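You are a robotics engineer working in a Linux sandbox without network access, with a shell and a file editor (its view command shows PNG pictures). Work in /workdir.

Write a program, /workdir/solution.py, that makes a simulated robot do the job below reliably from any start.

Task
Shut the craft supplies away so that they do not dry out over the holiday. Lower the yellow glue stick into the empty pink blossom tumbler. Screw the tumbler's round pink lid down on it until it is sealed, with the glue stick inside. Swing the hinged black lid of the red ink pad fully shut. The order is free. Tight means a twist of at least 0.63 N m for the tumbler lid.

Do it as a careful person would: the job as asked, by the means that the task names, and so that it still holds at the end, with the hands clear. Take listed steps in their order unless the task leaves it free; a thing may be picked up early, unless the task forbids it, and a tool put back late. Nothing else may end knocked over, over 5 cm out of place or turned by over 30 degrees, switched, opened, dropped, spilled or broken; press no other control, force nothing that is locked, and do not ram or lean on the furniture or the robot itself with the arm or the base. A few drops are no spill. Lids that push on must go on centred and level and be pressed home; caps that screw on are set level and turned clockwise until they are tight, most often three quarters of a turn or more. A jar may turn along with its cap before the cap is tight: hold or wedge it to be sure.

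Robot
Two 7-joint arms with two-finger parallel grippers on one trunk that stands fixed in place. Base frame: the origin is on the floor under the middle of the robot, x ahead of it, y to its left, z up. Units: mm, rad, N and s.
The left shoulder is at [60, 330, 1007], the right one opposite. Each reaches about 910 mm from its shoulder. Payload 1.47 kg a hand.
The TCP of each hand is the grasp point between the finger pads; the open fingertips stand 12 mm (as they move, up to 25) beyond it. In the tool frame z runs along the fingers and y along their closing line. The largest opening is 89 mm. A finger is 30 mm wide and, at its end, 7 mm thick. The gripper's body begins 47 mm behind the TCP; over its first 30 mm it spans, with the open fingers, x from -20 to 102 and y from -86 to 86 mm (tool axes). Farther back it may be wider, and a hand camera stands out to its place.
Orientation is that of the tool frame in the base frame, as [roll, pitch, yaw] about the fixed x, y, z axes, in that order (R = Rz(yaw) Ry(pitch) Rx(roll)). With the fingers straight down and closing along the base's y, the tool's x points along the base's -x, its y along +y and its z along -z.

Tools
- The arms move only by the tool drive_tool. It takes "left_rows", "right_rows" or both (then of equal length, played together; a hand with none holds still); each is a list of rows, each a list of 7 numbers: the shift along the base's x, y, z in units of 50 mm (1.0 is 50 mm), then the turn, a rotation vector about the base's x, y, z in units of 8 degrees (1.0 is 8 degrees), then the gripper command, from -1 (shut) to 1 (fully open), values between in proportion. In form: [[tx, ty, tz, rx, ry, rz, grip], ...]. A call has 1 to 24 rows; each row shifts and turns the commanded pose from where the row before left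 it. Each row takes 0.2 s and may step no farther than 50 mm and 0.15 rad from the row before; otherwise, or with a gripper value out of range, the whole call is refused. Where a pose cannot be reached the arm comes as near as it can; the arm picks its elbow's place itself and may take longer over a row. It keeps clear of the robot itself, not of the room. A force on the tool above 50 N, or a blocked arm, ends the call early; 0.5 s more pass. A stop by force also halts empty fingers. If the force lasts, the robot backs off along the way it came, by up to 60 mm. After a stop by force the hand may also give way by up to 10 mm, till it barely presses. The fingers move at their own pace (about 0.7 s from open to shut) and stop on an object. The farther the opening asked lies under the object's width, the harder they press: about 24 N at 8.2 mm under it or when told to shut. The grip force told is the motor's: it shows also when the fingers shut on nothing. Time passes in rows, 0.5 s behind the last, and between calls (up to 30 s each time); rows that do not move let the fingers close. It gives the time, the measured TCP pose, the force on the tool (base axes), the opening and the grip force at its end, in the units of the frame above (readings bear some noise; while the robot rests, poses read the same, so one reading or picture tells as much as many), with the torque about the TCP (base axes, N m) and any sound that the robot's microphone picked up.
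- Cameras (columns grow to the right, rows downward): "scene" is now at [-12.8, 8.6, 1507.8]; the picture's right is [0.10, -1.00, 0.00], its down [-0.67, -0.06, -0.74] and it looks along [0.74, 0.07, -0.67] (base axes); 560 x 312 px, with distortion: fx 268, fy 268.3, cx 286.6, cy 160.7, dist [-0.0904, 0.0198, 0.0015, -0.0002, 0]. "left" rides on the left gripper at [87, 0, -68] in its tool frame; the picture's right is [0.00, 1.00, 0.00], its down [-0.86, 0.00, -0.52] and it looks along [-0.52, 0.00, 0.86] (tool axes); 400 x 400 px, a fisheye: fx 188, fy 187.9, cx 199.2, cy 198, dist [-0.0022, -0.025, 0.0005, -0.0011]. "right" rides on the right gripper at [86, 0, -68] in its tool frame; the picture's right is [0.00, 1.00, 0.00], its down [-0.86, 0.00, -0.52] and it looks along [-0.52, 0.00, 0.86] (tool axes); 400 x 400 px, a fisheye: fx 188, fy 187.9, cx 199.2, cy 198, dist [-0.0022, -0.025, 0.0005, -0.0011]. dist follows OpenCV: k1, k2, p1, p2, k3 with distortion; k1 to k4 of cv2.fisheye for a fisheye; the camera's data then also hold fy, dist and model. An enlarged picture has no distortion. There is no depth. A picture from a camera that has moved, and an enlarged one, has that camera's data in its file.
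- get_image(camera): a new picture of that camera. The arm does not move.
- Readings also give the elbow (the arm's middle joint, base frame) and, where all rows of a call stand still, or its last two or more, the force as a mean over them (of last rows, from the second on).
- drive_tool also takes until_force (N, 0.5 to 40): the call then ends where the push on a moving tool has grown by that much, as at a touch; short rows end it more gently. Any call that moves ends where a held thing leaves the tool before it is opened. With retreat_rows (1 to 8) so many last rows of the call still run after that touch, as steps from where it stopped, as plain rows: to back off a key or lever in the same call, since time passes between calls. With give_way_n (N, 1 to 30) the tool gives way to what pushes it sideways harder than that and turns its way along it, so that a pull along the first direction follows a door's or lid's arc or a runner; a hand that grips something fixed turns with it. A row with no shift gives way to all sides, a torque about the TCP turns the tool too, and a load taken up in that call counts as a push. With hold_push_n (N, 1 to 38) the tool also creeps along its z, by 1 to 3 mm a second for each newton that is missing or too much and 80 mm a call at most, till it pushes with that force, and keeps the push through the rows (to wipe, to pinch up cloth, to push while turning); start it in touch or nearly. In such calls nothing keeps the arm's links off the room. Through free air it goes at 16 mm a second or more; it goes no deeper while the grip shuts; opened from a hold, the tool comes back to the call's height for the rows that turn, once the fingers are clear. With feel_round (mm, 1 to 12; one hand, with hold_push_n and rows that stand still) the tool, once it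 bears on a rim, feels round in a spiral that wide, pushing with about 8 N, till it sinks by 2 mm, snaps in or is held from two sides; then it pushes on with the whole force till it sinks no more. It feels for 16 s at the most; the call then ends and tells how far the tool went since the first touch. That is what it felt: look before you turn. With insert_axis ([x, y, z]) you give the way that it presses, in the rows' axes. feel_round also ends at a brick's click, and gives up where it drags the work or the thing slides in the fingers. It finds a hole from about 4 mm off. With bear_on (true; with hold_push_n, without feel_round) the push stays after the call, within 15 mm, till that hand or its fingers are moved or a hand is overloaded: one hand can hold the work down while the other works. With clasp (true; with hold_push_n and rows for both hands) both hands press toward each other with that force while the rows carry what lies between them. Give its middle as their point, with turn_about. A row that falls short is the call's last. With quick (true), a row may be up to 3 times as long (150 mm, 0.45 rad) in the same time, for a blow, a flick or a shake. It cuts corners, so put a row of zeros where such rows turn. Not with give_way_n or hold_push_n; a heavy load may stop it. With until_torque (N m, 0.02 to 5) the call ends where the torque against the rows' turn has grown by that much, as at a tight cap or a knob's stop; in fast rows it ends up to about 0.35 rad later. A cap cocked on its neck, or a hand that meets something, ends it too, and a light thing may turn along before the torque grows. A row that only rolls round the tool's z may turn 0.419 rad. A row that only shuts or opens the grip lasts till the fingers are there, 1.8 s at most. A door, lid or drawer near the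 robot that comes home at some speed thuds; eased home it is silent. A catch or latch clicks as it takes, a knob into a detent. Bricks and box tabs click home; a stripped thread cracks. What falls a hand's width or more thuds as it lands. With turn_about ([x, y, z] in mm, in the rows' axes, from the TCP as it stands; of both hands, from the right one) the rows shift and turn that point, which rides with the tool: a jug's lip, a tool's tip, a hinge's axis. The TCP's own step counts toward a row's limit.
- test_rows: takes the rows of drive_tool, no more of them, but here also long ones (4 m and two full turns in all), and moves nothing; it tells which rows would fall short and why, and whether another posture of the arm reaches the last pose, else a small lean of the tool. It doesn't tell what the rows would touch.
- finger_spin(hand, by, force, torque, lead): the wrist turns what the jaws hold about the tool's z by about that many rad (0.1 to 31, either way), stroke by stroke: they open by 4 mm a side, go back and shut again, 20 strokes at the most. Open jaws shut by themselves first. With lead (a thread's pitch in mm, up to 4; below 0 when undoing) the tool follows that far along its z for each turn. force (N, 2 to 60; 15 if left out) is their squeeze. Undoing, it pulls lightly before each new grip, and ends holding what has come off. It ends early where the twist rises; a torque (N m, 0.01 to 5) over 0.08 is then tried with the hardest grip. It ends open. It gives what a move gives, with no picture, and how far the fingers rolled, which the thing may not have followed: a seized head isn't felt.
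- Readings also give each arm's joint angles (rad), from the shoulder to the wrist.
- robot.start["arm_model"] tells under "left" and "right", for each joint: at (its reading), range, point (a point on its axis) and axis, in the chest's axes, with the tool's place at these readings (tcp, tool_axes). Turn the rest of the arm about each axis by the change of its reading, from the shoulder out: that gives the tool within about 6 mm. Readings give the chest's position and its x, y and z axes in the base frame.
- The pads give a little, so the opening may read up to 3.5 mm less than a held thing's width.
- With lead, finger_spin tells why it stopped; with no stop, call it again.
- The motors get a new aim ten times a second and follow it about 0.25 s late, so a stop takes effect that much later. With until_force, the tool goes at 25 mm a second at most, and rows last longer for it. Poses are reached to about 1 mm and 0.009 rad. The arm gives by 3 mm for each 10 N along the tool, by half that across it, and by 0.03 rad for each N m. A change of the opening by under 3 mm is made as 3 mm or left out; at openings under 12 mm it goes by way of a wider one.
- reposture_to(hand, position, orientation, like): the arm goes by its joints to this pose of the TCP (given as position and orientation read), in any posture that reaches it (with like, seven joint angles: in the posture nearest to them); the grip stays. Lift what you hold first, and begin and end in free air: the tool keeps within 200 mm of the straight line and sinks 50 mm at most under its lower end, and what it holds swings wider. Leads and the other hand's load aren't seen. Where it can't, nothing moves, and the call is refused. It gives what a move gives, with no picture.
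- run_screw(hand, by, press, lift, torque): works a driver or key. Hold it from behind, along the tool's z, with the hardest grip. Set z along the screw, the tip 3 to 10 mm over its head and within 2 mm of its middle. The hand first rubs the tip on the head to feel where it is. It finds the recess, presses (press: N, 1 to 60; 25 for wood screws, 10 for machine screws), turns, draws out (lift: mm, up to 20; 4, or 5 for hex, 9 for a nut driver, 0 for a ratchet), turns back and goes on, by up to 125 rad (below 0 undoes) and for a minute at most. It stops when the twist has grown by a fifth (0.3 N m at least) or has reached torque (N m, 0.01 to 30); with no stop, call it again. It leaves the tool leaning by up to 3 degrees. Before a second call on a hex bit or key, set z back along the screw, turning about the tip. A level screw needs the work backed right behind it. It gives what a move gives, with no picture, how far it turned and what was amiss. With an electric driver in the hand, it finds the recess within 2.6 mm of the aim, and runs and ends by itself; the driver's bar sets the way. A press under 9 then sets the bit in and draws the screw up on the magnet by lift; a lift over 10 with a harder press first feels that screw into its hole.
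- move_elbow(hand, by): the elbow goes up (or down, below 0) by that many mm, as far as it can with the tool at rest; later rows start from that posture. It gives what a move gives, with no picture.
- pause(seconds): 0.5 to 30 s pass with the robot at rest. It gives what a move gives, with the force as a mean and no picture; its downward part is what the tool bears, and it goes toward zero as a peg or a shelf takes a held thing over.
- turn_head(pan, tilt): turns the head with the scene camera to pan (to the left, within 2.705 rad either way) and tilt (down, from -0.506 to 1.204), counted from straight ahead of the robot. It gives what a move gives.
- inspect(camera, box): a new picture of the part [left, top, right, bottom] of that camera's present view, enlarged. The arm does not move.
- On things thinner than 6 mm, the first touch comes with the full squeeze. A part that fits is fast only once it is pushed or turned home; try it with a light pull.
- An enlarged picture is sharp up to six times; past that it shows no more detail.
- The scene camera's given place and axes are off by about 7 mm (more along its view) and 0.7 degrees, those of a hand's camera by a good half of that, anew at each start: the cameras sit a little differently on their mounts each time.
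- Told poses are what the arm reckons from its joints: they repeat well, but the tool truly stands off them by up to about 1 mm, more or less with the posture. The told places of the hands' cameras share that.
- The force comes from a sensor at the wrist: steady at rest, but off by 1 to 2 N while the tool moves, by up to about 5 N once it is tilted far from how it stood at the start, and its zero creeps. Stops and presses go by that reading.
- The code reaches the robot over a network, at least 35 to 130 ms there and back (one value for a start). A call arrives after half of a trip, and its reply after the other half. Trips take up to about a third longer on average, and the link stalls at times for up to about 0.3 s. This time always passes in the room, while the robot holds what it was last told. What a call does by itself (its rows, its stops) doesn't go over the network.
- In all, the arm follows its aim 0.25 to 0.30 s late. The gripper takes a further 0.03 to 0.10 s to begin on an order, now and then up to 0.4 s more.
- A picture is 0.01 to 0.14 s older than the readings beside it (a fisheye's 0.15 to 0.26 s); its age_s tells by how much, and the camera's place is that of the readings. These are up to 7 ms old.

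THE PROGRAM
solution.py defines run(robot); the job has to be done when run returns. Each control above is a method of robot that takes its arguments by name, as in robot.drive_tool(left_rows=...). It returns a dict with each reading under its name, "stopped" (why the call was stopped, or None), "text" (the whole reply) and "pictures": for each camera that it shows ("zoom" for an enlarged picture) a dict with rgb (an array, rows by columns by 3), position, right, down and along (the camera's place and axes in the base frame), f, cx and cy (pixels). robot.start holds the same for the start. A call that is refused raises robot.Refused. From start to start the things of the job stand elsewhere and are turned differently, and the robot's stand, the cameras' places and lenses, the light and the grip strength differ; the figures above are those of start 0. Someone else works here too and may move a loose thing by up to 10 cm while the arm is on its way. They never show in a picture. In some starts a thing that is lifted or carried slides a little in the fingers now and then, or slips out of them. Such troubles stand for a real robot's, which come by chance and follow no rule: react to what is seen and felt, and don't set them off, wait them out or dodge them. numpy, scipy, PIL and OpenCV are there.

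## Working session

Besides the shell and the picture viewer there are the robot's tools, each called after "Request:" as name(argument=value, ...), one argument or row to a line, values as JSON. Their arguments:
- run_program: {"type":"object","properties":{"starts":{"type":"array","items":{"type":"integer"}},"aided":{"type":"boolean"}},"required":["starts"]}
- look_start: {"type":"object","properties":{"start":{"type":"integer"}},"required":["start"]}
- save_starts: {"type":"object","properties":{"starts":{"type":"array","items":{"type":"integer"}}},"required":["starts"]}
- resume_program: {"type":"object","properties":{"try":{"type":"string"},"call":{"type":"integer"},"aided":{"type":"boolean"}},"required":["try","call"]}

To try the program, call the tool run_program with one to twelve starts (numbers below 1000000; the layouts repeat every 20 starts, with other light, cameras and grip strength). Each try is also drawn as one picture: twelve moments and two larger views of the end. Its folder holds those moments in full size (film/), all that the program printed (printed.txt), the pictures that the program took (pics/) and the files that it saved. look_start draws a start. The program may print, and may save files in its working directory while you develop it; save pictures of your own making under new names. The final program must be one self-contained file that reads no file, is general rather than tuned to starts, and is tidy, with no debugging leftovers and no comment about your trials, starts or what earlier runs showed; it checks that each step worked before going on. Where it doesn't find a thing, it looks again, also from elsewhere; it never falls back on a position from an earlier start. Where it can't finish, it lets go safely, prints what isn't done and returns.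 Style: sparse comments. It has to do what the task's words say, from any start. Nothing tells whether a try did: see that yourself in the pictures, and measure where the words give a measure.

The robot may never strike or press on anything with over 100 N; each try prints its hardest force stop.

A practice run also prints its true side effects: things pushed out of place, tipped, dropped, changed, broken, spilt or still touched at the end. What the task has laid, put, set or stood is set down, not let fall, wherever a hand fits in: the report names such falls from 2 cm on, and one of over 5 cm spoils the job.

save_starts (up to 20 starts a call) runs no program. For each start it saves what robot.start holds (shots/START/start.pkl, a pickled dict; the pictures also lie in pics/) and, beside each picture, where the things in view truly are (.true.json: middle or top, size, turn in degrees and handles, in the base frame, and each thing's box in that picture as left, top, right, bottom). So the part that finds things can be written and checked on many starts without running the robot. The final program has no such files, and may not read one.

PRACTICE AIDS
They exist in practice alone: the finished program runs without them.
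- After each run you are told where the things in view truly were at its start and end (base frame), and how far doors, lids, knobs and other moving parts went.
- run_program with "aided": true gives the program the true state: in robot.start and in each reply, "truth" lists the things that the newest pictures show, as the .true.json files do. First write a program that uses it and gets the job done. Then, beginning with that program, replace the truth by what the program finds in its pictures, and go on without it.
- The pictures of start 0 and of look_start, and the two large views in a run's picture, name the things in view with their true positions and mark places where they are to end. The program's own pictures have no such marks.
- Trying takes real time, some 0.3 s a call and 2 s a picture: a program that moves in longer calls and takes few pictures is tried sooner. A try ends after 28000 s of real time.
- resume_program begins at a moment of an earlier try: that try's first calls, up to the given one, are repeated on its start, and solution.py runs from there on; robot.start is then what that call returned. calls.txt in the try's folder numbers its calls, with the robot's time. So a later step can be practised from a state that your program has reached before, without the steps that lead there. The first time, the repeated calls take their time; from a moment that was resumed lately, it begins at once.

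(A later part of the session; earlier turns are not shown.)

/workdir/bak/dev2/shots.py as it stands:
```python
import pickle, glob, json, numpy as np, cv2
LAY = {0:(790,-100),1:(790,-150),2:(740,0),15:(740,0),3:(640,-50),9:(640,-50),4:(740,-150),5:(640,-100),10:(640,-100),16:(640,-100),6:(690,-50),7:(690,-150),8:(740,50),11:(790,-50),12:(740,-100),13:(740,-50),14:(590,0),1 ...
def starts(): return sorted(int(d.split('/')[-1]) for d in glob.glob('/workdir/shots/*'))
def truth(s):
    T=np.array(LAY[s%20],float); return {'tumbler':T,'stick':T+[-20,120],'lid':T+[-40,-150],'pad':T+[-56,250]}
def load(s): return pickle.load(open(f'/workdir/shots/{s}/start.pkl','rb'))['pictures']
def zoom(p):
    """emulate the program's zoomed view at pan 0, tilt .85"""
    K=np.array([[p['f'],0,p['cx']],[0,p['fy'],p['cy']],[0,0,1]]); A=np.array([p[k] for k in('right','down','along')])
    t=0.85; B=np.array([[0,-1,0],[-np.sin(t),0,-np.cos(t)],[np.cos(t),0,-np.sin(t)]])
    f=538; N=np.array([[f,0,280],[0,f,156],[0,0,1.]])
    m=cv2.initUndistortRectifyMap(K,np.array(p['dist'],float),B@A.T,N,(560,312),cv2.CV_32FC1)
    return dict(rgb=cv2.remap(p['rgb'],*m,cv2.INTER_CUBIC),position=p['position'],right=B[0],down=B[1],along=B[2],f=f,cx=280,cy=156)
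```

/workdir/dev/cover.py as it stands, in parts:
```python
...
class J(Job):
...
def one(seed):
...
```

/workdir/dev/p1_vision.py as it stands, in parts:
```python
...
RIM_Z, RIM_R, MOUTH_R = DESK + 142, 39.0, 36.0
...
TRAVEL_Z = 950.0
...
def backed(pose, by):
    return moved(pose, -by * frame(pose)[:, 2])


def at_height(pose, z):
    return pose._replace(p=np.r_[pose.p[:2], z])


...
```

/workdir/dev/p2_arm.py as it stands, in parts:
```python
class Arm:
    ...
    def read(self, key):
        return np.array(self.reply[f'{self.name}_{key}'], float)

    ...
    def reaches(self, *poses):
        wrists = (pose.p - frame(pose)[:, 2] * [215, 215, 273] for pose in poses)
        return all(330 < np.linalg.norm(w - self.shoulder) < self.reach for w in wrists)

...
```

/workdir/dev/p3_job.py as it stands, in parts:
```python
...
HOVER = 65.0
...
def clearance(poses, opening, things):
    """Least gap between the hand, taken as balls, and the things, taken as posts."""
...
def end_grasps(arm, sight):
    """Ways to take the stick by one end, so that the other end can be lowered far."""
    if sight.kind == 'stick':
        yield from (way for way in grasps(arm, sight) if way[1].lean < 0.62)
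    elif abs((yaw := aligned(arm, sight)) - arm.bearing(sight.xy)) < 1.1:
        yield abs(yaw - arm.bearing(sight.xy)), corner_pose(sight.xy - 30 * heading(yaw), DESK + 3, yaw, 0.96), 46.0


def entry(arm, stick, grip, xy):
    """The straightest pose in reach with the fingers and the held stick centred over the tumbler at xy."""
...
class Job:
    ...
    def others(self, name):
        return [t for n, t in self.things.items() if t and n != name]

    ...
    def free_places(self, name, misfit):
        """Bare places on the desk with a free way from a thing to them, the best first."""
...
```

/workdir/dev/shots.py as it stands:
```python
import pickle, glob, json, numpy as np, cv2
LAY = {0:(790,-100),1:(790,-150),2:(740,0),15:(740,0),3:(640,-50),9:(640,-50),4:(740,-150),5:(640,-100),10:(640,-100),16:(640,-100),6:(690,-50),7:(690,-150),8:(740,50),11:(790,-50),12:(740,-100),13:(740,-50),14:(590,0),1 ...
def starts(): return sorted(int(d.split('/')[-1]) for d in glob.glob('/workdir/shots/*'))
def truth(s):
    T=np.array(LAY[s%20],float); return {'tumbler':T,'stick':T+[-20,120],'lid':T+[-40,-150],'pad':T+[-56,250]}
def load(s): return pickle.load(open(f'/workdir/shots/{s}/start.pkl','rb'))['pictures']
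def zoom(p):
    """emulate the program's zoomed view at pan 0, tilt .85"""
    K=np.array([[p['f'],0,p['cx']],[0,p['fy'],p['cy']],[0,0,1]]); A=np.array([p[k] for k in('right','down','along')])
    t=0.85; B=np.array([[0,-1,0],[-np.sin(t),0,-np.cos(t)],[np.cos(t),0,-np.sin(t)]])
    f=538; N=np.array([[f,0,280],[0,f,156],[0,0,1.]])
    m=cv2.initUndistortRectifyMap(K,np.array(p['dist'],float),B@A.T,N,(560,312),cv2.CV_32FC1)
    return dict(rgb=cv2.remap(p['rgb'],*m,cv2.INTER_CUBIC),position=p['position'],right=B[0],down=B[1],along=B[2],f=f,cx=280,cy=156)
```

```bash
cd /workdir && cat dev/p1_vision.py dev/p2_arm.py
```

```text
"""Stow the glue stick in the tumbler, screw the lid tight and shut the ink pad."""
from collections import namedtuple
from functools import partial
from itertools import product

import cv2
import numpy as np
from scipy.optimize import least_squares
from scipy.spatial.transform import Rotation

DESK = 740.0
RIM_Z, RIM_R, MOUTH_R = DESK + 142, 39.0, 36.0
LID_H, LID_R = 23.0, 42.8
STICK_H, STICK_R = 97.0, 12.5
PAD_HINGE, PAD_TOP = 37.0, DESK + 18.5
TIGHT = 0.63
WIDE = 88.8
TRAVEL_Z = 950.0
UP = np.array([0.0, 0.0, 1.0])

Sight = namedtuple('Sight', 'kind xy yaw score')
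# yaw: where the hand camera points; lean: fingertips tipped that way; roll: about the fingers.
Pose = namedtuple('Pose', 'p yaw lean roll', defaults=(0.0,))


class Trouble(Exception):
    """A step didn't go as it should and has to be begun again."""


class OutOfReach(Trouble):
    """No pose of a hand suits the thing where it is."""


def heading(angle):
    return np.array([np.cos(angle), np.sin(angle)])


def angle_of(v):
    return float(np.arctan2(v[1], v[0]))


def wrap(angle):
    return (angle + np.pi) % (2 * np.pi) - np.pi


def ramp(x, zero, one):
    return np.clip((x - zero) / (one - zero), 0, 1)


def off_way(point, start, end):
    """Distance of a point from the straight way between start and end."""
    way = end - start
    share = np.clip(((point - start) * way).sum(axis=-1) / ((way ** 2).sum(axis=-1) + 1), 0, 1)
    return np.linalg.norm(point - start - share[..., None] * way, axis=-1)


def frame(pose):
    return Rotation.from_euler('ZYZ', [pose.yaw, -pose.lean, -pose.roll]).as_matrix() * [1, -1, -1]


def moved(pose, by):
    return pose._replace(p=pose.p + by)


def backed(pose, by):
    return moved(pose, -by * frame(pose)[:, 2])


def at_height(pose, z):
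    return pose._replace(p=np.r_[pose.p[:2], z])


def between(start, end, steps):
    a, b = (np.r_[pose.p, pose[1:]] for pose in (start, end))
    return [Pose(v[:3], *v[3:]) for v in np.linspace(a, b, steps + 1)]


def ring(r0, r1):
    p = np.mgrid[-r1:r1 + 0.1, -r1:r1 + 0.1].reshape(2, -1).T
    r = np.hypot(*p.T)
    return p[(r >= r0) & (r <= r1)]


def patch(x0, x1, y0, y1):
    """Points of a rectangle and of its mirror image across the x axis."""
    p = np.mgrid[x0:x1 + 0.1, y0:y1 + 0.1].reshape(2, -1).T
    return np.vstack([p, p * [1, -1]])


# A level slice of a shape: its colours ('-' for none of them), its height over the desk,
# its points, the share of them that makes a full match, and what no match at all counts.
Slice = namedtuple('Slice', 'colours height points share floor', defaults=(1.0, 0.05))
BLOSSOMS = [Slice('pale pink', 4, ring(0, 32)), Slice('pale pink', 90, ring(0, 36)),
            Slice('pink', 50, ring(0, 30), 0.15), Slice('-pale pink', 0, ring(36, 46), 0.65)]
ON_TOP = [Slice('pink', 146, ring(0, 26)), Slice('pink', 146, ring(26, 39)), Slice('-pink', 146, ring(50, 58))]
SHAPES = {
    'tumbler': BLOSSOMS + [Slice('dim', 142, ring(0, 35), 0.4, 0.3)],
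    'capped tumbler': BLOSSOMS + ON_TOP,
    'cap': ON_TOP,
    'lid': [Slice('pink', 14, ring(0, 26)), Slice('pink', 14, ring(26, 39)), Slice('-pink', 13, ring(50, 58))],
    'stick': [Slice('yellow', 92, ring(0, 10)), Slice('yellow', 58, ring(0, 10)),
              Slice('pale yellow', 30, ring(0, 8), 0.85), Slice('pale yellow', 6, ring(0, 8)),
              Slice('-yellow', 76, ring(30, 36))],
    'lying stick': [Slice('yellow', 17, patch(12, 48, 0, 10)),
                    Slice('pale', 17, patch(-46, 8, 0, 9), 0.9),
                    Slice('yellow', 20, patch(-38, -22, 0, 8), 0.1, 0.85),
                    Slice('-yellow', 17, np.vstack([patch(6, 56, 15, 20), patch(52, 58, 0, 15)])),
                    Slice('-pale', 13, patch(-44, 0, 17, 22), 1.0, 0.7)],
    'pad': [Slice('red', 14, patch(-31, 5, 0, 49)), Slice('-red', 14, patch(-40, -33, 0, 50)),
            Slice('-red', 14, patch(-31, 20, 52, 59)), Slice('dark', 45, patch(42, 45, 0, 52)),
            Slice('dark', 72, patch(47, 50, 0, 52))],
    'shut pad': [Slice('dark', 15, patch(-34, 34, 0, 53)), Slice('-dark', 10, patch(-34, 34, 60, 68)),
                 Slice('-dark red', 10, np.vstack([patch(-58, -46, 0, 53), patch(46, 58, 0, 53)]))],
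}
TURNED = ('lying stick', 'pad', 'shut pad')
TOPS = {'tumbler': 'mouth', 'capped tumbler': 'cap'}

AROUND = heading(np.radians(np.arange(0, 360, 4))).T
# Lowest level, highest level and radius of the cylinder that makes each round outline.
CIRCLES = {'mouth': (RIM_Z, RIM_Z, MOUTH_R),
           'lid': (DESK, DESK + 20, LID_R),
           'cap': (RIM_Z - 10, RIM_Z + 10, LID_R)}


class View:
    """One picture with its camera and soft colour masks."""

    def __init__(self, pic, tool=np.eye(3), mount=np.zeros(6)):
        self.pic, self.tool, self.mount = pic, tool, mount
        self.place, self.axes = self.camera(mount)
        self.rgb = cv2.GaussianBlur(pic['rgb'].astype(np.float32), (0, 0), 0.7)
        log = np.log(self.rgb + 6)
        a, b, v = log[..., 0] - log[..., 1], log[..., 2] - log[..., 1], log.mean(axis=2)
        wood = (abs(a - 0.47) < 0.2) & (abs(b + 0.36) < 0.22)
        if wood.mean() > 0.03:
            a, b = a - np.median(a[wood]) + 0.45, b - np.median(b[wood]) - 0.32
            v = v - np.median(v[wood])
        else:
            v = v - np.median(v)
        dark = np.maximum(ramp(v, -0.8, -1.1) * ramp(a, 0.7, 0.5),
                          ramp(v, 0.1, -0.2) * ramp(a, 0.2, 0.1) * ramp(b, -0.25, -0.15))
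        # Where red is overexposed, pink shows only by its lack of green.
        rosy = np.maximum(ramp(a, 0.12, 0.22), ramp(self.rgb[..., 0], 244, 252) * ramp(self.rgb[..., 1], 246, 236))
        self.blue, self.light = b, v
        self.masks = {
            'dark': dark,
            'dim': np.maximum(dark, ramp(v, -0.2, -0.45)),
            'wood': ramp(abs(a - 0.45), 0.27, 0.2) * ramp(abs(b + 0.32), 0.28, 0.2) * (1 - dark),
            'pink': ramp(b, 0.0, 0.12) * rosy * ramp(a, 0.85, 0.7) * (1 - dark),
            'pale': ramp(b, -0.16, -0.06) * ramp(a, 0.6, 0.45) * ramp(v, -0.4, -0.1),
            'yellow': ramp(a + b, -0.12, -0.28) * ramp(a, -0.2, -0.1) * ramp(v, -1.0, -0.7),
            'red': ramp(a, 0.62, 0.78) * ramp(b, -0.2, -0.05),
        }

    def camera(self, mount):
        """Place and axes of the camera, corrected by its error on the tool."""
        axes = np.array([self.pic[k] for k in ('right', 'down', 'along')], float)
        turn = Rotation.from_rotvec(self.tool @ mount[3:]).as_matrix()
        return np.array(self.pic['position']) + self.tool @ mount[:3], axes @ turn.T

    def pixels(self, xy, z):
        """Where points of a level plane show in the picture; -9 where they can't."""
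        pic = self.pic
        p = np.concatenate([xy, np.full(xy.shape[:-1] + (1,), z)], axis=-1)
        x, y, depth = np.moveaxis((p - self.place) @ self.axes.T, -1, 0)
        off = np.hypot(x, y) + 1e-9
        if pic.get('model') == 'fisheye':
            t = np.arctan2(off, depth)
            gain = t * np.polyval([*pic['dist'][::-1], 1], t * t) / off
            gain[t > 1.03] = np.nan
        else:
            gain = 1 / np.where(depth > 1, depth, np.nan)
        uv = np.stack([pic['f'] * x * gain + pic['cx'], pic.get('fy', pic['f']) * y * gain + pic['cy']], axis=-1)
        return np.nan_to_num(uv, nan=-9).astype(np.float32)

    def sample(self, image, xy, z):
        """The image's values at points of a level plane; NaN outside the picture."""
        return cv2.remap(image, self.pixels(xy, z), None, cv2.INTER_LINEAR, borderValue=(np.nan,) * 3)

    def ignore_tumbler(self, xy):
        """Drop the tumbler's own pink, and the yellow that its steel lining mirrors."""
        rim = self.pixels(xy + (RIM_R + 6) * AROUND, RIM_Z).astype(np.int32)
        body = np.vstack([rim, self.pixels(xy + RIM_R * AROUND, DESK + 30).astype(np.int32)])
        if (body != -9).all():
            cv2.fillConvexPoly(self.masks['yellow'], rim, 0)
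            cv2.fillConvexPoly(self.masks['pink'], cv2.convexHull(body), 0)

    def colour(self, names, xy, z):
        mask = np.minimum(sum(self.masks[n] for n in names.lstrip('-').split()), 1)
        seen = self.sample(mask, xy, z)
        return np.nan_to_num(1 - seen if names[0] == '-' else seen)

    def find(self, kind, centre, half, cell=2.0, yaws=None):
        """The best match of a shape within `half` of `centre`."""
        if kind == 'mouth':
            return self.find_mouth(centre, half)
        rim = int(84 / cell)
        span = [np.arange(-(n := int(h / cell) + rim), n + 1) * cell for h in np.broadcast_to(half, 2)]
        grid = np.stack(np.meshgrid(*span, indexing='ij'), axis=-1) + centre
        planes = [self.colour(s.colours, grid, DESK + s.height) for s in SHAPES[kind]]
        coarse = yaws is None and kind in TURNED
        if yaws is None:
            yaws = np.radians(np.arange(-180, 180, 12)) if coarse else [0.0]
        best = None
        for yaw in yaws:
            turn = np.array([heading(yaw), heading(yaw + np.pi / 2)])
            score = 1.0
            for plane, part in zip(planes, SHAPES[kind]):
                cells = np.round(part.points @ turn / cell).astype(int)
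                n = abs(cells).max()
                kernel = np.zeros((2 * n + 1, 2 * n + 1), np.float32)
                np.add.at(kernel, tuple((cells + n).T), 1 / len(cells))
                score = score * np.clip(cv2.filter2D(plane, -1, kernel) / part.share, part.floor, 1)
            score = cv2.GaussianBlur(score, (0, 0), 2 / cell)[rim:-rim, rim:-rim]
            i, j = np.unravel_index(score.argmax(), score.shape)
            if best is None or score[i, j] > best.score:
                best = Sight(kind, grid[i + rim, j + rim], float(yaw), float(score[i, j]))
        if coarse:
            return self.find(kind, best.xy, 10, 2.0, best.yaw + np.radians(np.arange(-10, 11, 2)))
        return best

    def find_mouth(self, centre, half):
        """The place where most of a circle is brighter on the steel rim than just inside it."""
        places = centre + np.mgrid[-half:half + 1:2.0, -half:half + 1:2.0].reshape(2, -1).T
        inner, outer = (self.sample(self.light, places[:, None] + r * AROUND[::2], RIM_Z)
                        for r in (MOUTH_R - 3, MOUTH_R + 1.5))
        score = np.nan_to_num(ramp(outer - inner, 0.15, 0.5)).mean(axis=1)
        return Sight('mouth', places[score.argmax()], 0.0, float(score.max()) ** 2)

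    def outline(self, sight):
        """Rays (camera axes) to the edge of the tumbler's mouth or of the lid."""
        low, high, radius = CIRCLES[sight.kind]
        foot = (self.place[:2] - sight.xy) * (high - low) / (self.place[2] - low)
        expected = radius + np.maximum(AROUND @ foot, 0)
        steps = np.arange(-9, 9.01, 0.25)
        xy = sight.xy + AROUND[:, None] * (expected[:, None] + steps)[..., None]
        change = np.nan_to_num(self.sample(self.rgb, xy, high))
        change = np.linalg.norm(change[:, 4:] - change[:, :-4], axis=2)
        if sight.kind == 'mouth':
            profile, least = np.exp(self.sample(self.light, xy, high)), 0.15
        else:
            profile, least = -self.sample(self.blue, xy, high), 0.06
        rise = np.nan_to_num(profile[:, 4:] - profile[:, :-4])
        near = abs(np.arange(rise.shape[1]) - rise.argmax(axis=1)[:, None]) <= 6
        weight = np.maximum(change * near - 0.6 * (change * near).max(axis=1)[:, None], 0) + 1e-9
        edge = sight.xy + AROUND * (expected + weight @ steps[2:-2] / weight.sum(axis=1))[:, None]
        rays = np.c_[edge, np.full(len(edge), high)] - self.place
        return rays[rise.max(axis=1) > least] @ self.axes.T


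def fit_circle(looks, sight, mount, calibrate=False):
    """Centre of a round thing from (view, rays) pairs, and on request the camera's mount.

    Also returns the smallest share of outline that agrees in any of the views."""
    low, high, radius = CIRCLES[sight.kind]

    def misses(x):
        found = []
        for view, rays in looks:
            place, axes = view.camera(x[2:] if calibrate else mount)
            d = rays @ axes
            slope = d[:, :2] / d[:, 2:]
            off = place[:2] - slope * place[2] - x[:2]
            z = np.clip(-(off * slope).sum(axis=1) / ((slope ** 2).sum(axis=1) + 1e-9), low, high)
            found.append(np.linalg.norm(off + slope * z[:, None], axis=1) - radius)
        return found

    def residuals(x):
        if calibrate:
            return np.concatenate(misses(x) + [x[2:] / [4, 4, 4, 0.007, 0.007, 0.007]])
        return np.concatenate([m - x[2] for m in misses(x)] + [0.1 * x[2:]])

    x = np.r_[sight.xy, mount if calibrate else 0.0]
    for scale in (3.0, 0.6):
        x = least_squares(residuals, x, loss='cauchy', f_scale=scale, x_scale='jac').x
    slack = 0.0 if calibrate else x[2]
    agree = min((abs(m - slack) < 1.0).sum() / len(AROUND) for m in misses(x))
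    return x[:2], (x[2:] if calibrate else mount), agree


class Arm:
    """One arm: its commanded pose, its checked moves and its camera."""

    def __init__(self, robot, name):
        self.robot, self.name, self.reply = robot, name, robot.start
        self.side = 1 if name == 'left' else -1
        self.shoulder = np.array(robot.start['chest position']) + [60, 330 * self.side, 0]
        self.ready = Pose(np.array([620.0, 400 * self.side, 1080]), 0.0, 0.0)
        self.pose, self.opening = None, WIDE
        self.reach = 714.0
        self.mount = None
        self.load = None
        self.clicks = 0

    def read(self, key):
        return np.array(self.reply[f'{self.name}_{key}'], float)

    def axes(self):
        return Rotation.from_euler('xyz', self.read('orientation')).as_matrix()

    def bearing(self, p):
        return angle_of(p[:2] - self.shoulder[:2])

    def distance(self, xy):
        return np.linalg.norm(xy - self.shoulder[:2], axis=-1)

    def reaches(self, *poses):
        wrists = (pose.p - frame(pose)[:, 2] * [215, 215, 273] for pose in poses)
        return all(330 < np.linalg.norm(w - self.shoulder) < self.reach for w in wrists)

    def view(self, close=False):
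        if close:
            pic = self.robot.inspect(camera=self.name, box=[80, 80, 320, 320])['pictures']['zoom']
        else:
            pic = self.robot.get_image(camera=self.name)['pictures'][self.name]
        return View(pic, frame(self.pose), np.zeros(6) if self.mount is None else self.mount)

    def row(self, shift=np.zeros(3), turn=np.zeros(3)):
        grip = min(1.0, 2 * self.opening / WIDE - 1)
        return [float(v) for v in (*shift / 50, *turn / np.radians(8), grip)]

    def rows(self, start, end, step):
        length, turns = np.linalg.norm(end.p - start.p), abs(np.subtract(end[1:], start[1:]))
        only_roll = length + turns[:2].sum() < 1e-6
        poses = between(start, end, int(max(length / step, turns.sum() / (0.4 if only_roll else 0.14))) + 1)
        return [self.row(q.p - p.p, Rotation.from_matrix(frame(q) @ frame(p).T).as_rotvec())
                for p, q in zip(poses, poses[1:])]

    def play(self, rows, **options):
        """Run rows; tell why they were stopped, if they were."""
        for i in range(0, len(rows), 24):
            self.reply = self.robot.drive_tool(**{f'{self.name}_rows': rows[i:i + 24]}, **options)
            self.clicks += 'heard: click' in self.reply['text']
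            if self.reply['stopped']:
                break
        return self.reply['stopped']

    def resync(self):
        """Take the measured pose as the commanded one, keeping the present roll."""
        x, y, z = (self.axes() @ Rotation.from_rotvec(-self.pose.roll * UP).as_matrix()).T
        p = self.read('position')
        yaw = self.bearing(p) + wrap(angle_of(y) + np.pi / 2 - self.bearing(p))
        self.pose = Pose(p, yaw, float(np.arctan2(x[2], -z[2])), self.pose.roll)

    def drive(self, rows, **options):
        if stopped := self.play(rows, **options):
            self.resync()
            raise Trouble(stopped.split(';')[0])

    def move(self, *poses, step=48.0, **options):
        """Go through poses in free air, and make sure of arriving."""
        rows = []
        for start, end in zip((self.pose,) + poses, poses):
            rows += self.rows(start, end, step) + [self.row()]
        self.drive(rows, **options)
        self.pose = poses[-1]
        shift = self.pose.p - self.read('position')
        turn = Rotation.from_matrix(frame(self.pose) @ self.axes().T).as_rotvec()
        if 1 < max(np.linalg.norm(shift), 80 * np.linalg.norm(turn)) < 10:
            self.drive([self.row(shift, turn)])
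        if np.linalg.norm(self.pose.p - self.read('position')) > 4:
            self.reach -= 6
            self.resync()
            raise Trouble(f'the {self.name} hand fell short')

    def fly(self, pose):
        """Rise above all things, then go to a pose up there."""
        self.move(at_height(self.pose, max(self.pose.p[2], TRAVEL_Z)), pose)

    def touch(self, pose, force):
        """Go straight to a pose, slowly at the end, until something is felt; tell the way that was left."""
        length = np.linalg.norm(pose.p - self.pose.p)
        way = (pose.p - self.pose.p) / length
        slow = moved(pose, -min(length, 30) * way)
        stopped = self.play(self.rows(self.pose, slow, 25.0) + self.rows(slow, pose, 2.2), until_force=force)
        if not stopped:
            self.pose = pose
            return 0.0
        if 'as much as was asked' not in stopped:
            self.resync()
            raise Trouble(stopped.split(';')[0])
        left = max(float((pose.p - self.read('position')) @ way), 0.01)
        self.pose = moved(pose, -left * way)
        return left

    def ease_in(self, pose, slack, tries):
        """Go straight to a pose, stepping towards any edge that is in the way; tell if it got there."""
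        way = (pose.p - self.pose.p) / np.linalg.norm(pose.p - self.pose.p)
        for _ in range(tries):
            free = self.rest()
            left = self.touch(pose, 5.0)
            if left < slack:
                return True
            self.play([self.row(2 * way)])
            force, torque = self.rest() - free
            edge = np.cross(force, torque) * [1, 1, 0]
            pose = moved(pose, 1.3 * edge / (np.linalg.norm(edge) + 1e-9))
            clear = moved(self.pose, -4 * way)
            self.pose = moved(self.pose, 2 * way)
            self.move(clear, moved(pose, -(left + 4) * way))
        return False

    def twist(self, angle, **options):
        turned = self.pose._replace(yaw=self.pose.yaw + angle)
        self.drive(self.rows(self.pose, turned, 1.0) + [self.row()] * 3, **options)
        self.pose = turned

    def fingers(self, opening):
        self.opening = opening
        self.play([self.row()])
        return float(self.read('width'))

    def rest(self):
        """Stand still for a steady reading of force and torque."""
        self.play([self.row()] * 2)
        return np.array([self.read('force'), self.read('ft_torque')])

    def reposture(self, pose, like):
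        self.reply = self.robot.reposture_to(
            hand=self.name, position=[float(v) for v in pose.p],
            orientation=[np.pi, -float(pose.lean), float(pose.yaw)], like=like)
        self.pose = pose
        if self.reply['stopped']:
            self.resync()
            raise Trouble(self.reply['stopped'].split(';')[0])

    def park(self):
        """Draw the empty hand out, lift it and take it to its place at the side."""
        if self.pose is self.ready:
            return
        if self.pose is not None:
            level = self.pose.lean > 1.3
            top = 1050 if level else TRAVEL_Z
            out = backed(self.pose, 110 if level else 65)
            for _ in range(3):
                if self.pose.p[2] < top - 10:
                    self.play(self.rows(self.pose, out, 25.0) + self.rows(out, at_height(out, top), 48.0))
                    self.resync()
            if not level:
                self.opening = WIDE
                self.play(self.rows(self.pose, self.ready, 48.0))
        posture = [-0.1, 0.32, -0.03, 1.31, 0.0, 1.52, -0.13]
        astray = np.linalg.norm(self.read('position') - self.ready.p) > 5
        if astray or abs(self.read('joint angles') - posture).max() > 0.6:
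            self.reposture(self.ready, posture)
        self.pose = self.ready
```

```bash
cd /workdir && cat dev/cover.py dev/trace.py dev/m3.py dev/sub.py dev/lg.sh dev/sum.sh dev/ls.sh
```

```text
"""offline: can the planner recover a lying stick anywhere?"""
import sys; sys.path.insert(0,'dev')
src=''.join(open(f'dev/{p}.py').read() for p in('p1_vision','p2_arm','p3_job')); exec(src)
from shots import LAY
from collections import Counter
from multiprocessing import Pool
cv2.setNumThreads(1)
class R: start={'chest position':[0,0,1007.]}
class Scene:
    place=np.array([0,0,1508.])
    def __init__(s,T,job): s.T=T; s.job=job
    def colour(s,n,g,z):
        d=g-s.T; m=(d[...,0]>-255)&(d[...,1]<385)
        for c,h in (([160,0],[52,74]),([150,180],[52,74]),([160,320],[50,35]),([170,-480],[110,230]),([380,0],[70,600])): m&=~(abs(d-c)<h).all(-1)
        for t in s.job.things.values(): m&=np.linalg.norm(g-t.xy,axis=-1)>BULK[t.kind][0]*(.6 if 'stick' in t.kind else 1)
        return m.astype(np.float32)
class J(Job):
    def clear_hands(s,but=None): pass
    def survey(s): pass
    def measure_tumbler(s): return s.things['tumbler']
    def close_in(s,name,plan,arm): arm.move=lambda *a,**k:None; return plan(s.things[name],[arm])
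    def take(s,name,g): g.arm.pose=g.pose; s.name=name
    def set_down(s,arm,goal):
        t=s.things[s.name]; d=goal.yaw-arm.pose.yaw; xy=goal.p[:2]+Rotation.from_rotvec(d*UP).apply(np.r_[t.xy-arm.pose.p[:2],0])[:2]+s.rng.normal(0,1 if s.name=='tumbler' else 5,2)
        s.things[s.name]=t._replace(xy=xy,yaw=goal.yaw); s.moves+=s.name[0]
def one(seed):
    rng=np.random.default_rng(seed); T=np.array(LAY[seed%20],float); j=J(R); j.scene=Scene(T,j); j.moves=''
    j.things={'tumbler':Sight('tumbler',T,0,1),'stick':Sight('stick',T+[-20,120],0,1),'lid':Sight('lid',T+[-40,-150],0,1),'pad':Sight('shut pad',T+[-56,250],0,1)}
    j.rng=rng; j.right.mount=np.zeros(6); j.ready_tumbler(j.unhandy); j.moves=''
    while True:
        xy=T+[-20,120]+(j.things['tumbler'].xy-T-[-20,120])*rng.uniform(0,.6)+rng.normal([25,0],80,2); yaw=rng.uniform(-np.pi,np.pi); e=48*heading(yaw); d=xy-T
        pts=xy+np.linspace(-1,1,9)[:,None]*e
        if d[0]>-190 and d[1]<375 and all(off_way(j.things[k].xy,xy-e,xy+e)>r+12 for k,r in(('tumbler',33),('lid',43))) and not (abs(pts-T-[-56,250])<[49,69]).all(-1).any(): break
    j.things['stick']=Sight('lying stick',xy,yaw,1); why=''
    for k in range(5):
        try:
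            X=j.ready_tumbler(j.too_far).xy
            plan=j.planner('stick',end_grasps,lambda arm,sight,pose:arm.reaches(at_height(pose,RIM_Z+115)) and entry(arm,sight,pose,X))
            j.get_at('stick',plan,j.arms); return 'ok '+j.moves,seed,xy,yaw,T
        except Trouble as t: why=str(t)
    return why[:14]+' '+j.moves,seed,xy,yaw,T,j.things['tumbler'].xy,j.things['stick'].xy
with Pool(2) as P: res=P.map(one,range(int(sys.argv[1])))
print(Counter(r[0] for r in res).most_common())
for r in [r for r in res if not r[0].startswith('ok')][:24]: print(r[0],r[1],r[2].round(),'T',r[5].round(),'end',r[6].round(),'rel',(r[2]-r[4]).round(),round(np.degrees(r[3])))


_run = run
def run(robot):
    import builtins, traceback, time
    np.set_printoptions(precision=1, suppress=True, linewidth=200)
    out = open('log.txt', 'w'); known = {}; clock = [0.0]
    def log(*a): builtins.print(f'{clock[0]:6.1f}', *a, file=out, flush=True)
    globals()['LOG'] = log; globals()['KNOWN'] = known
    def pr(*a): log('PRINT', *a); builtins.print(*a)
    globals()['print'] = pr
    def note(r):
        for t in r.get('truth', []): known[t['name']] = t
        if 'time' in r: clock[0] = r['time']
    class Tap:
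        Refused = robot.Refused; start = robot.start; n = 0
        def __getattr__(s, name):
            def call(**k):
                r = getattr(robot, name)(**k); note(r); Tap.n += 1
                if name in ('drive_tool', 'reposture_to'):
                    h = k.get('hand') or ('left' if 'left_rows' in k else 'right')
                    opts = {a: b for a, b in k.items() if a in ('until_force', 'until_torque', 'hold_push_n')}
                    heard = [l for l in r['text'].split('\n') if 'heard' in l]
                    log(f'  #{Tap.n} {h[0]}', name[:4], len(k.get(h + '_rows', [])), opts or '', r[h + '_position'], np.round(r[h + '_orientation'], 2).tolist(), 'F', r[h + '_force'], 'Tz', r[h + '_ft_torque'][2], 'w', r[h + '_width'], r[h + '_grip_force'], 'q', np.array(r[h + '_joint angles']), *heard, (r['stopped'] or '')[:400 if 'asked' not in (r['stopped'] or '') else 18])
                return r
            return call
    TN = {'tumbler': 'blossom tumbler', 'capped tumbler': 'blossom tumbler', 'lid': 'tumbler lid', 'stick': 'glue stick', 'lying stick': 'glue stick', 'pad': 'ink pad', 'shut pad': 'ink pad'}
    def fmt(s):
        if s is None: return 'None'
        t = known.get(TN.get(s.kind))
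        return f'{s.kind} {s.xy} s={s.score:.2f}' + (f' yaw={np.degrees(s.yaw):.0f}' if s.kind in TURNED else '') + (f' err={s.xy - t["centre"][:2]}' if t else '')
    def wrapm(cls, name, after):
        f = getattr(cls, name)
        def g(self, *a, **k):
            r = f(self, *a, **k); after(self, r, *a, **k); return r
        g.__name__ = name
        setattr(cls, name, g)
    wrapm(Job, 'look', lambda j, r, arm, name, close=False: log('look', arm.name, 'close' if close else 'high', fmt(r)))
    wrapm(Job, 'survey', lambda j, r: log('survey', ' | '.join(fmt(t) for t in j.things.values()), 'skew', j.skew, 'padlid', known.get('ink pad lid', {}).get('now'), 'truelid', [known.get('tumbler lid', {}).get(k) for k in ('centre', 'tilt')], 'truestick', [known.get('glue stick', {}).get(k) for k in ('centre', 'tilt')]))
    wrapm(Job, 'calibrate', lambda j, r, arm: log('mount', arm.name, arm.mount * [1, 1, 1, 57, 57, 57]))
    wrapm(Job, 'set_down', lambda j, r, arm, pose: log('place', arm.name, pose.p))
    wrapm(Job, 'close_in', lambda j, r, name, plan, arm: log('grasp', name, r.arm.name, r.pose.p, f'yaw {r.pose.yaw:.2f} lean {r.pose.lean:.2f} open {r.opening:.0f}'))
    wrapm(Job, 'tighten_lid', lambda j, r, idle: log('tight', r, 'idle', idle, 'turned', np.degrees(j.turned)))
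    fc = fit_circle
    def fit(looks, sight, mount, calibrate=False):
        r = fc(looks, sight, mount, calibrate); log('   fit', sight.kind, f'score {sight.score:.2f} agree {r[2]:.2f}', r[0]); return r
    globals()['fit_circle'] = fit
    note(robot.start); tap = Tap()
    try:
        if 'PRELUDE' in globals(): PRELUDE(tap)
        globals().get('MAIN', _run)(tap)
    except Exception:
        log(traceback.format_exc()); raise
    log('END', 'cpu', round(time.process_time(), 1))

def MAIN(robot):
    import sys
    job = Job(robot); rng = np.random.default_rng(int(robot.start['right_position'][2] * 10 + robot.start['left_position'][0] * 7))
    job.attempt(job.shut_pad)
    drops = [0]
    take0 = Job.take
    def take(self, name, plan, arm):
        take0(self, name, plan, arm)
        if sys._getframe(1).f_code.co_name != 'stow_stick' or drops[0] >= 2: return
        drops[0] += 1
        e = entry(arm, arm.load.sight, arm.load.pose, self.things['tumbler'].xy)
        up = at_height(arm.pose, e.p[2])
        rows = arm.rows(arm.pose, up, 48.0) + [arm.row()] + arm.rows(up, e, 48.0)
        k = int(rng.integers(1, min(len(rows), 6)))
        for r in rows[k:]: r[6] = 0.0
        LOG('DROP at row', k, 'of', len(rows))
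        arm.opening = 44.0; arm.load = None
        arm.play(rows); arm.resync()
        raise Trouble('dropped on purpose')
    Job.take = take
    print(job.attempt(job.stow_stick, 10)); job.survey()
def sub(f,pairs):
    s=open(f).read()
    for a,b in pairs:
        assert s.count(a)==1,(f,a,s.count(a))
        s=s.replace(a,b)
    open(f,'w').write(s)
#!/bin/bash
# lg.sh run_dir [full]
f=/workdir/runs/$1/log.txt
if [ -z "$2" ]; then grep -v "  #" $f | cut -c1-330; else sed -E 's/ q \[[^]]*\]//' $f | cut -c1-220; fi
#!/bin/bash
# sum.sh prefix : short summary of each try
for r in /workdir/runs/$1*; do f=$r/log.txt; echo "== $(basename $r) calls=$(grep -c . $r/calls.txt) feel=$(grep -c "until_force': 5.0.*stopped" $f) press=$(grep -E "until_force': (8|16|26|36)" $f | grep -c .) click=$(grep -c 'heard: click' $f) other=$(grep -o 'heard: [a-z ,]*' $f | grep -v click | tr '\n' ';')"; grep -E "PRINT|place|entry|Traceback" $f | cut -c1-150 | grep -v "All done"; done
#!/bin/bash
# stick story of each try
for r in /workdir/runs/$1*; do echo "== $(basename $r)"; grep -E "PRINT|place|grasp stick|survey|Trace|Error" $r/log.txt | sed -E 's/survey (tumbler [^s]*)s=[^|]*\| (lying stick [^|]*|stick [^|]*|None )\|.*truestick(.*)/\2 \3/; s/ +/ /g' | cut -c1-130 | awk '{k=$0; sub(/^ *[0-9.]+ /,"",k); if(!(k in seen)){print; seen[k]=1}}' | grep -v "^ *[0-9.]* stick \|dropped on" | head -${2:-16}; done
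```

```bash
cd /workdir && cat > dev/cover_dbg.py <<'EOF'
import sys
src=open('dev/cover.py').read().split('with Pool')[0]
exec(src)
seed=int(sys.argv[1])
sh=J.shift
def shift(s,name,misfit,worker=None):
    P=s.free_places(name,misfit)
    print('shift',name,worker and worker.name,'top',P[:3].tolist(),misfit(P[:3]).round())
    r=sh(s,name,misfit,worker); print('  ->',r,{k:(t.xy.round().tolist(),round(t.yaw,2)) for k,t in s.things.items()},misfit(s.things[name].xy).round())
    st=s.things['stick']
    for arm in s.arms:
        for c,p,o in end_grasps(arm,st):
            h=backed(p,HOVER)
            print('    ',arm.name,'reach',arm.reaches(p,at_height(h,TRAVEL_Z)),arm.reaches(at_height(p,RIM_Z+115)),'gap',[round(clearance([p,h],o,[t])) for t in s.others('stick')],'entry',entry(arm,st,p,s.things['tumbler'].xy) is not None)
    return r
J.shift=shift
print(one(seed))
EOF
python3 dev/cover.py 400
```

```text
[('ok ', 163), ('ok s', 132), ('room had to be sssss', 34), ('ok t', 32), ('ok ss', 20), ('ok ts', 7), ('no hand can ge ', 6), ('ok sss', 3), ('room had to be ttttt', 2), ('ok ssss', 1)]
room had to be sssss 7 [619. -47.] T [ 690. -150.] end [563. -62.] rel [-71. 103.] 116
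room had to be sssss 27 [766.  -3.] T [ 690. -150.] end [561. -61.] rel [ 76. 147.] -64
room had to be sssss 38 [612. -43.] T [ 590. -150.] end [612. -48.] rel [ 22. 107.] -166
room had to be sssss 47 [631. -67.] T [ 690. -150.] end [577. -57.] rel [-59.  83.] 105
room had to be ttttt 60 [879. -67.] T [ 676. -107.] end [879. -67.] rel [89. 33.] -65
room had to be sssss 67 [770. -32.] T [ 690. -150.] end [579. -60.] rel [ 80. 118.] -52
room had to be sssss 70 [569.  65.] T [ 640. -100.] end [519.  -2.] rel [-71. 165.] 167
room had to be sssss 71 [738.  51.] T [660. -59.] end [647.  54.] rel [-52. 101.] -164
room had to be sssss 88 [737.  80.] T [614.  29.] end [760. 102.] rel [-3. 30.] -136
no hand can ge  106 [918. 100.] T [661. -60.] end [918. 100.] rel [228. 150.] -130
room had to be sssss 108 [697. 186.] T [618.  30.] end [592. 148.] rel [-43. 136.] 43
room had to be sssss 116 [756.  23.] T [ 640. -100.] end [529.   1.] rel [116. 123.] 17
room had to be sssss 118 [645. -88.] T [ 590. -150.] end [617. -42.] rel [55. 62.] -102
room had to be sssss 127 [549.   2.] T [ 690. -150.] end [568. -56.] rel [-141.  152.] 148
room had to be sssss 136 [680.  34.] T [ 640. -100.] end [518.   2.] rel [ 40. 134.] -125
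room had to be sssss 138 [ 678. -122.] T [ 590. -150.] end [639. -32.] rel [88. 28.] -119
room had to be sssss 167 [707.  10.] T [ 690. -150.] end [561. -60.] rel [ 17. 160.] 110
room had to be sssss 183 [679.  83.] T [640. -50.] end [495. -79.] rel [ 39. 133.] -151
room had to be sssss 187 [852. -40.] T [ 690. -150.] end [576. -64.] rel [162. 110.] -71
room had to be sssss 205 [806. 105.] T [ 640. -100.] end [516.  10.] rel [166. 205.] -111
room had to be sssss 210 [610.  13.] T [ 640. -100.] end [519.   3.] rel [-30. 113.] 42
no hand can ge  232 [919.  12.] T [ 676. -104.] end [919.  12.] rel [179. 112.] -108
room had to be sssss 245 [672. 126.] T [ 640. -100.] end [525.  -2.] rel [ 32. 226.] -139
room had to be sssss 247 [747. -49.] T [ 690. -150.] end [562. -50.] rel [ 57. 101.] 92
```

```bash
cd /workdir && for s in 7 38 70 71; do echo "=== $s"; python3 dev/cover_dbg.py $s | head -9; done
```

```text
=== 7
shift stick right top [[570.0, -60.0], [585.0, -60.0], [570.0, -45.0]] [ 9. 15. 14.]
  -> True {'tumbler': ([690.0, -150.0], 0), 'stick': ([568.0, -63.0], 0.49), 'lid': ([650.0, -300.0], 0), 'pad': ([634.0, 100.0], 0)} 13.0
     right reach False True gap [96, 100, 100] entry True
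shift stick right top [[570.0, -60.0], [570.0, -45.0], [585.0, -60.0]] [ 9. 14. 15.]
  -> True {'tumbler': ([690.0, -150.0], 0), 'stick': ([572.0, -58.0], 0.49), 'lid': ([650.0, -300.0], 0), 'pad': ([634.0, 100.0], 0)} 8.0
     right reach False True gap [93, 100, 100] entry True
shift stick right top [[570.0, -60.0], [570.0, -45.0], [585.0, -60.0]] [ 9. 14. 15.]
  -> True {'tumbler': ([690.0, -150.0], 0), 'stick': ([571.0, -65.0], 0.49), 'lid': ([650.0, -300.0], 0), 'pad': ([634.0, 100.0], 0)} 14.0
     right reach False True gap [93, 100, 100] entry True
=== 38
shift stick right top [[615.0, -45.0], [600.0, -45.0], [585.0, -45.0]] [73. 73. 73.]
  -> True {'tumbler': ([590.0, -150.0], 0), 'stick': ([617.0, -37.0], 0.47), 'lid': ([550.0, -300.0], 0), 'pad': ([534.0, 100.0], 0)} 74.0
     right reach True True gap [-24, 100, 56] entry True
     left reach True True gap [-24, 100, 56] entry True
shift stick right top [[615.0, -45.0], [630.0, -30.0], [615.0, -30.0]] [73. 74. 74.]
  -> True {'tumbler': ([590.0, -150.0], 0), 'stick': ([609.0, -40.0], 0.47), 'lid': ([550.0, -300.0], 0), 'pad': ([534.0, 100.0], 0)} 74.0
     right reach True True gap [-24, 100, 60] entry True
     left reach True True gap [-24, 100, 60] entry True
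shift stick right top [[615.0, -45.0], [600.0, -45.0], [585.0, -45.0]] [73. 73. 73.]
=== 70
shift stick right top [[525.0, 0.0], [540.0, 0.0], [540.0, 15.0]] [26. 27. 29.]
  -> True {'tumbler': ([640.0, -100.0], 0), 'stick': ([532.0, -7.0], 0.62), 'lid': ([600.0, -250.0], 0), 'pad': ([584.0, 150.0], 0)} 27.0
     right reach False True gap [79, 100, 100] entry True
shift stick right top [[525.0, 0.0], [540.0, 0.0], [540.0, 15.0]] [26. 27. 29.]
  -> True {'tumbler': ([640.0, -100.0], 0), 'stick': ([527.0, -0.0], 0.62), 'lid': ([600.0, -250.0], 0), 'pad': ([584.0, 150.0], 0)} 25.0
     right reach False True gap [86, 100, 100] entry True
shift stick right top [[525.0, 0.0], [540.0, 0.0], [540.0, 15.0]] [26. 27. 29.]
  -> True {'tumbler': ([640.0, -100.0], 0), 'stick': ([529.0, -4.0], 0.62), 'lid': ([600.0, -250.0], 0), 'pad': ([584.0, 150.0], 0)} 25.0
     right reach False True gap [83, 100, 100] entry True
=== 71
shift tumbler None top [[660.0, -60.0], [660.0, -75.0], [660.0, -90.0]] [0. 0. 0.]
  -> True {'tumbler': ([660.0, -59.0], np.float64(0.37)), 'stick': ([770.0, 70.0], 0), 'lid': ([750.0, -200.0], 0), 'pad': ([734.0, 200.0], 0)} 0.0
     right reach False False gap [45, 100, 80] entry True
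     right reach False False gap [61, 100, 86] entry True
     right reach False False gap [62, 100, 92] entry True
     right reach False False gap [51, 100, 86] entry True
     right reach False False gap [47, 100, 80] entry True
     right reach False False gap [52, 100, 75] entry True
     right reach False False gap [50, 100, 75] entry True
```

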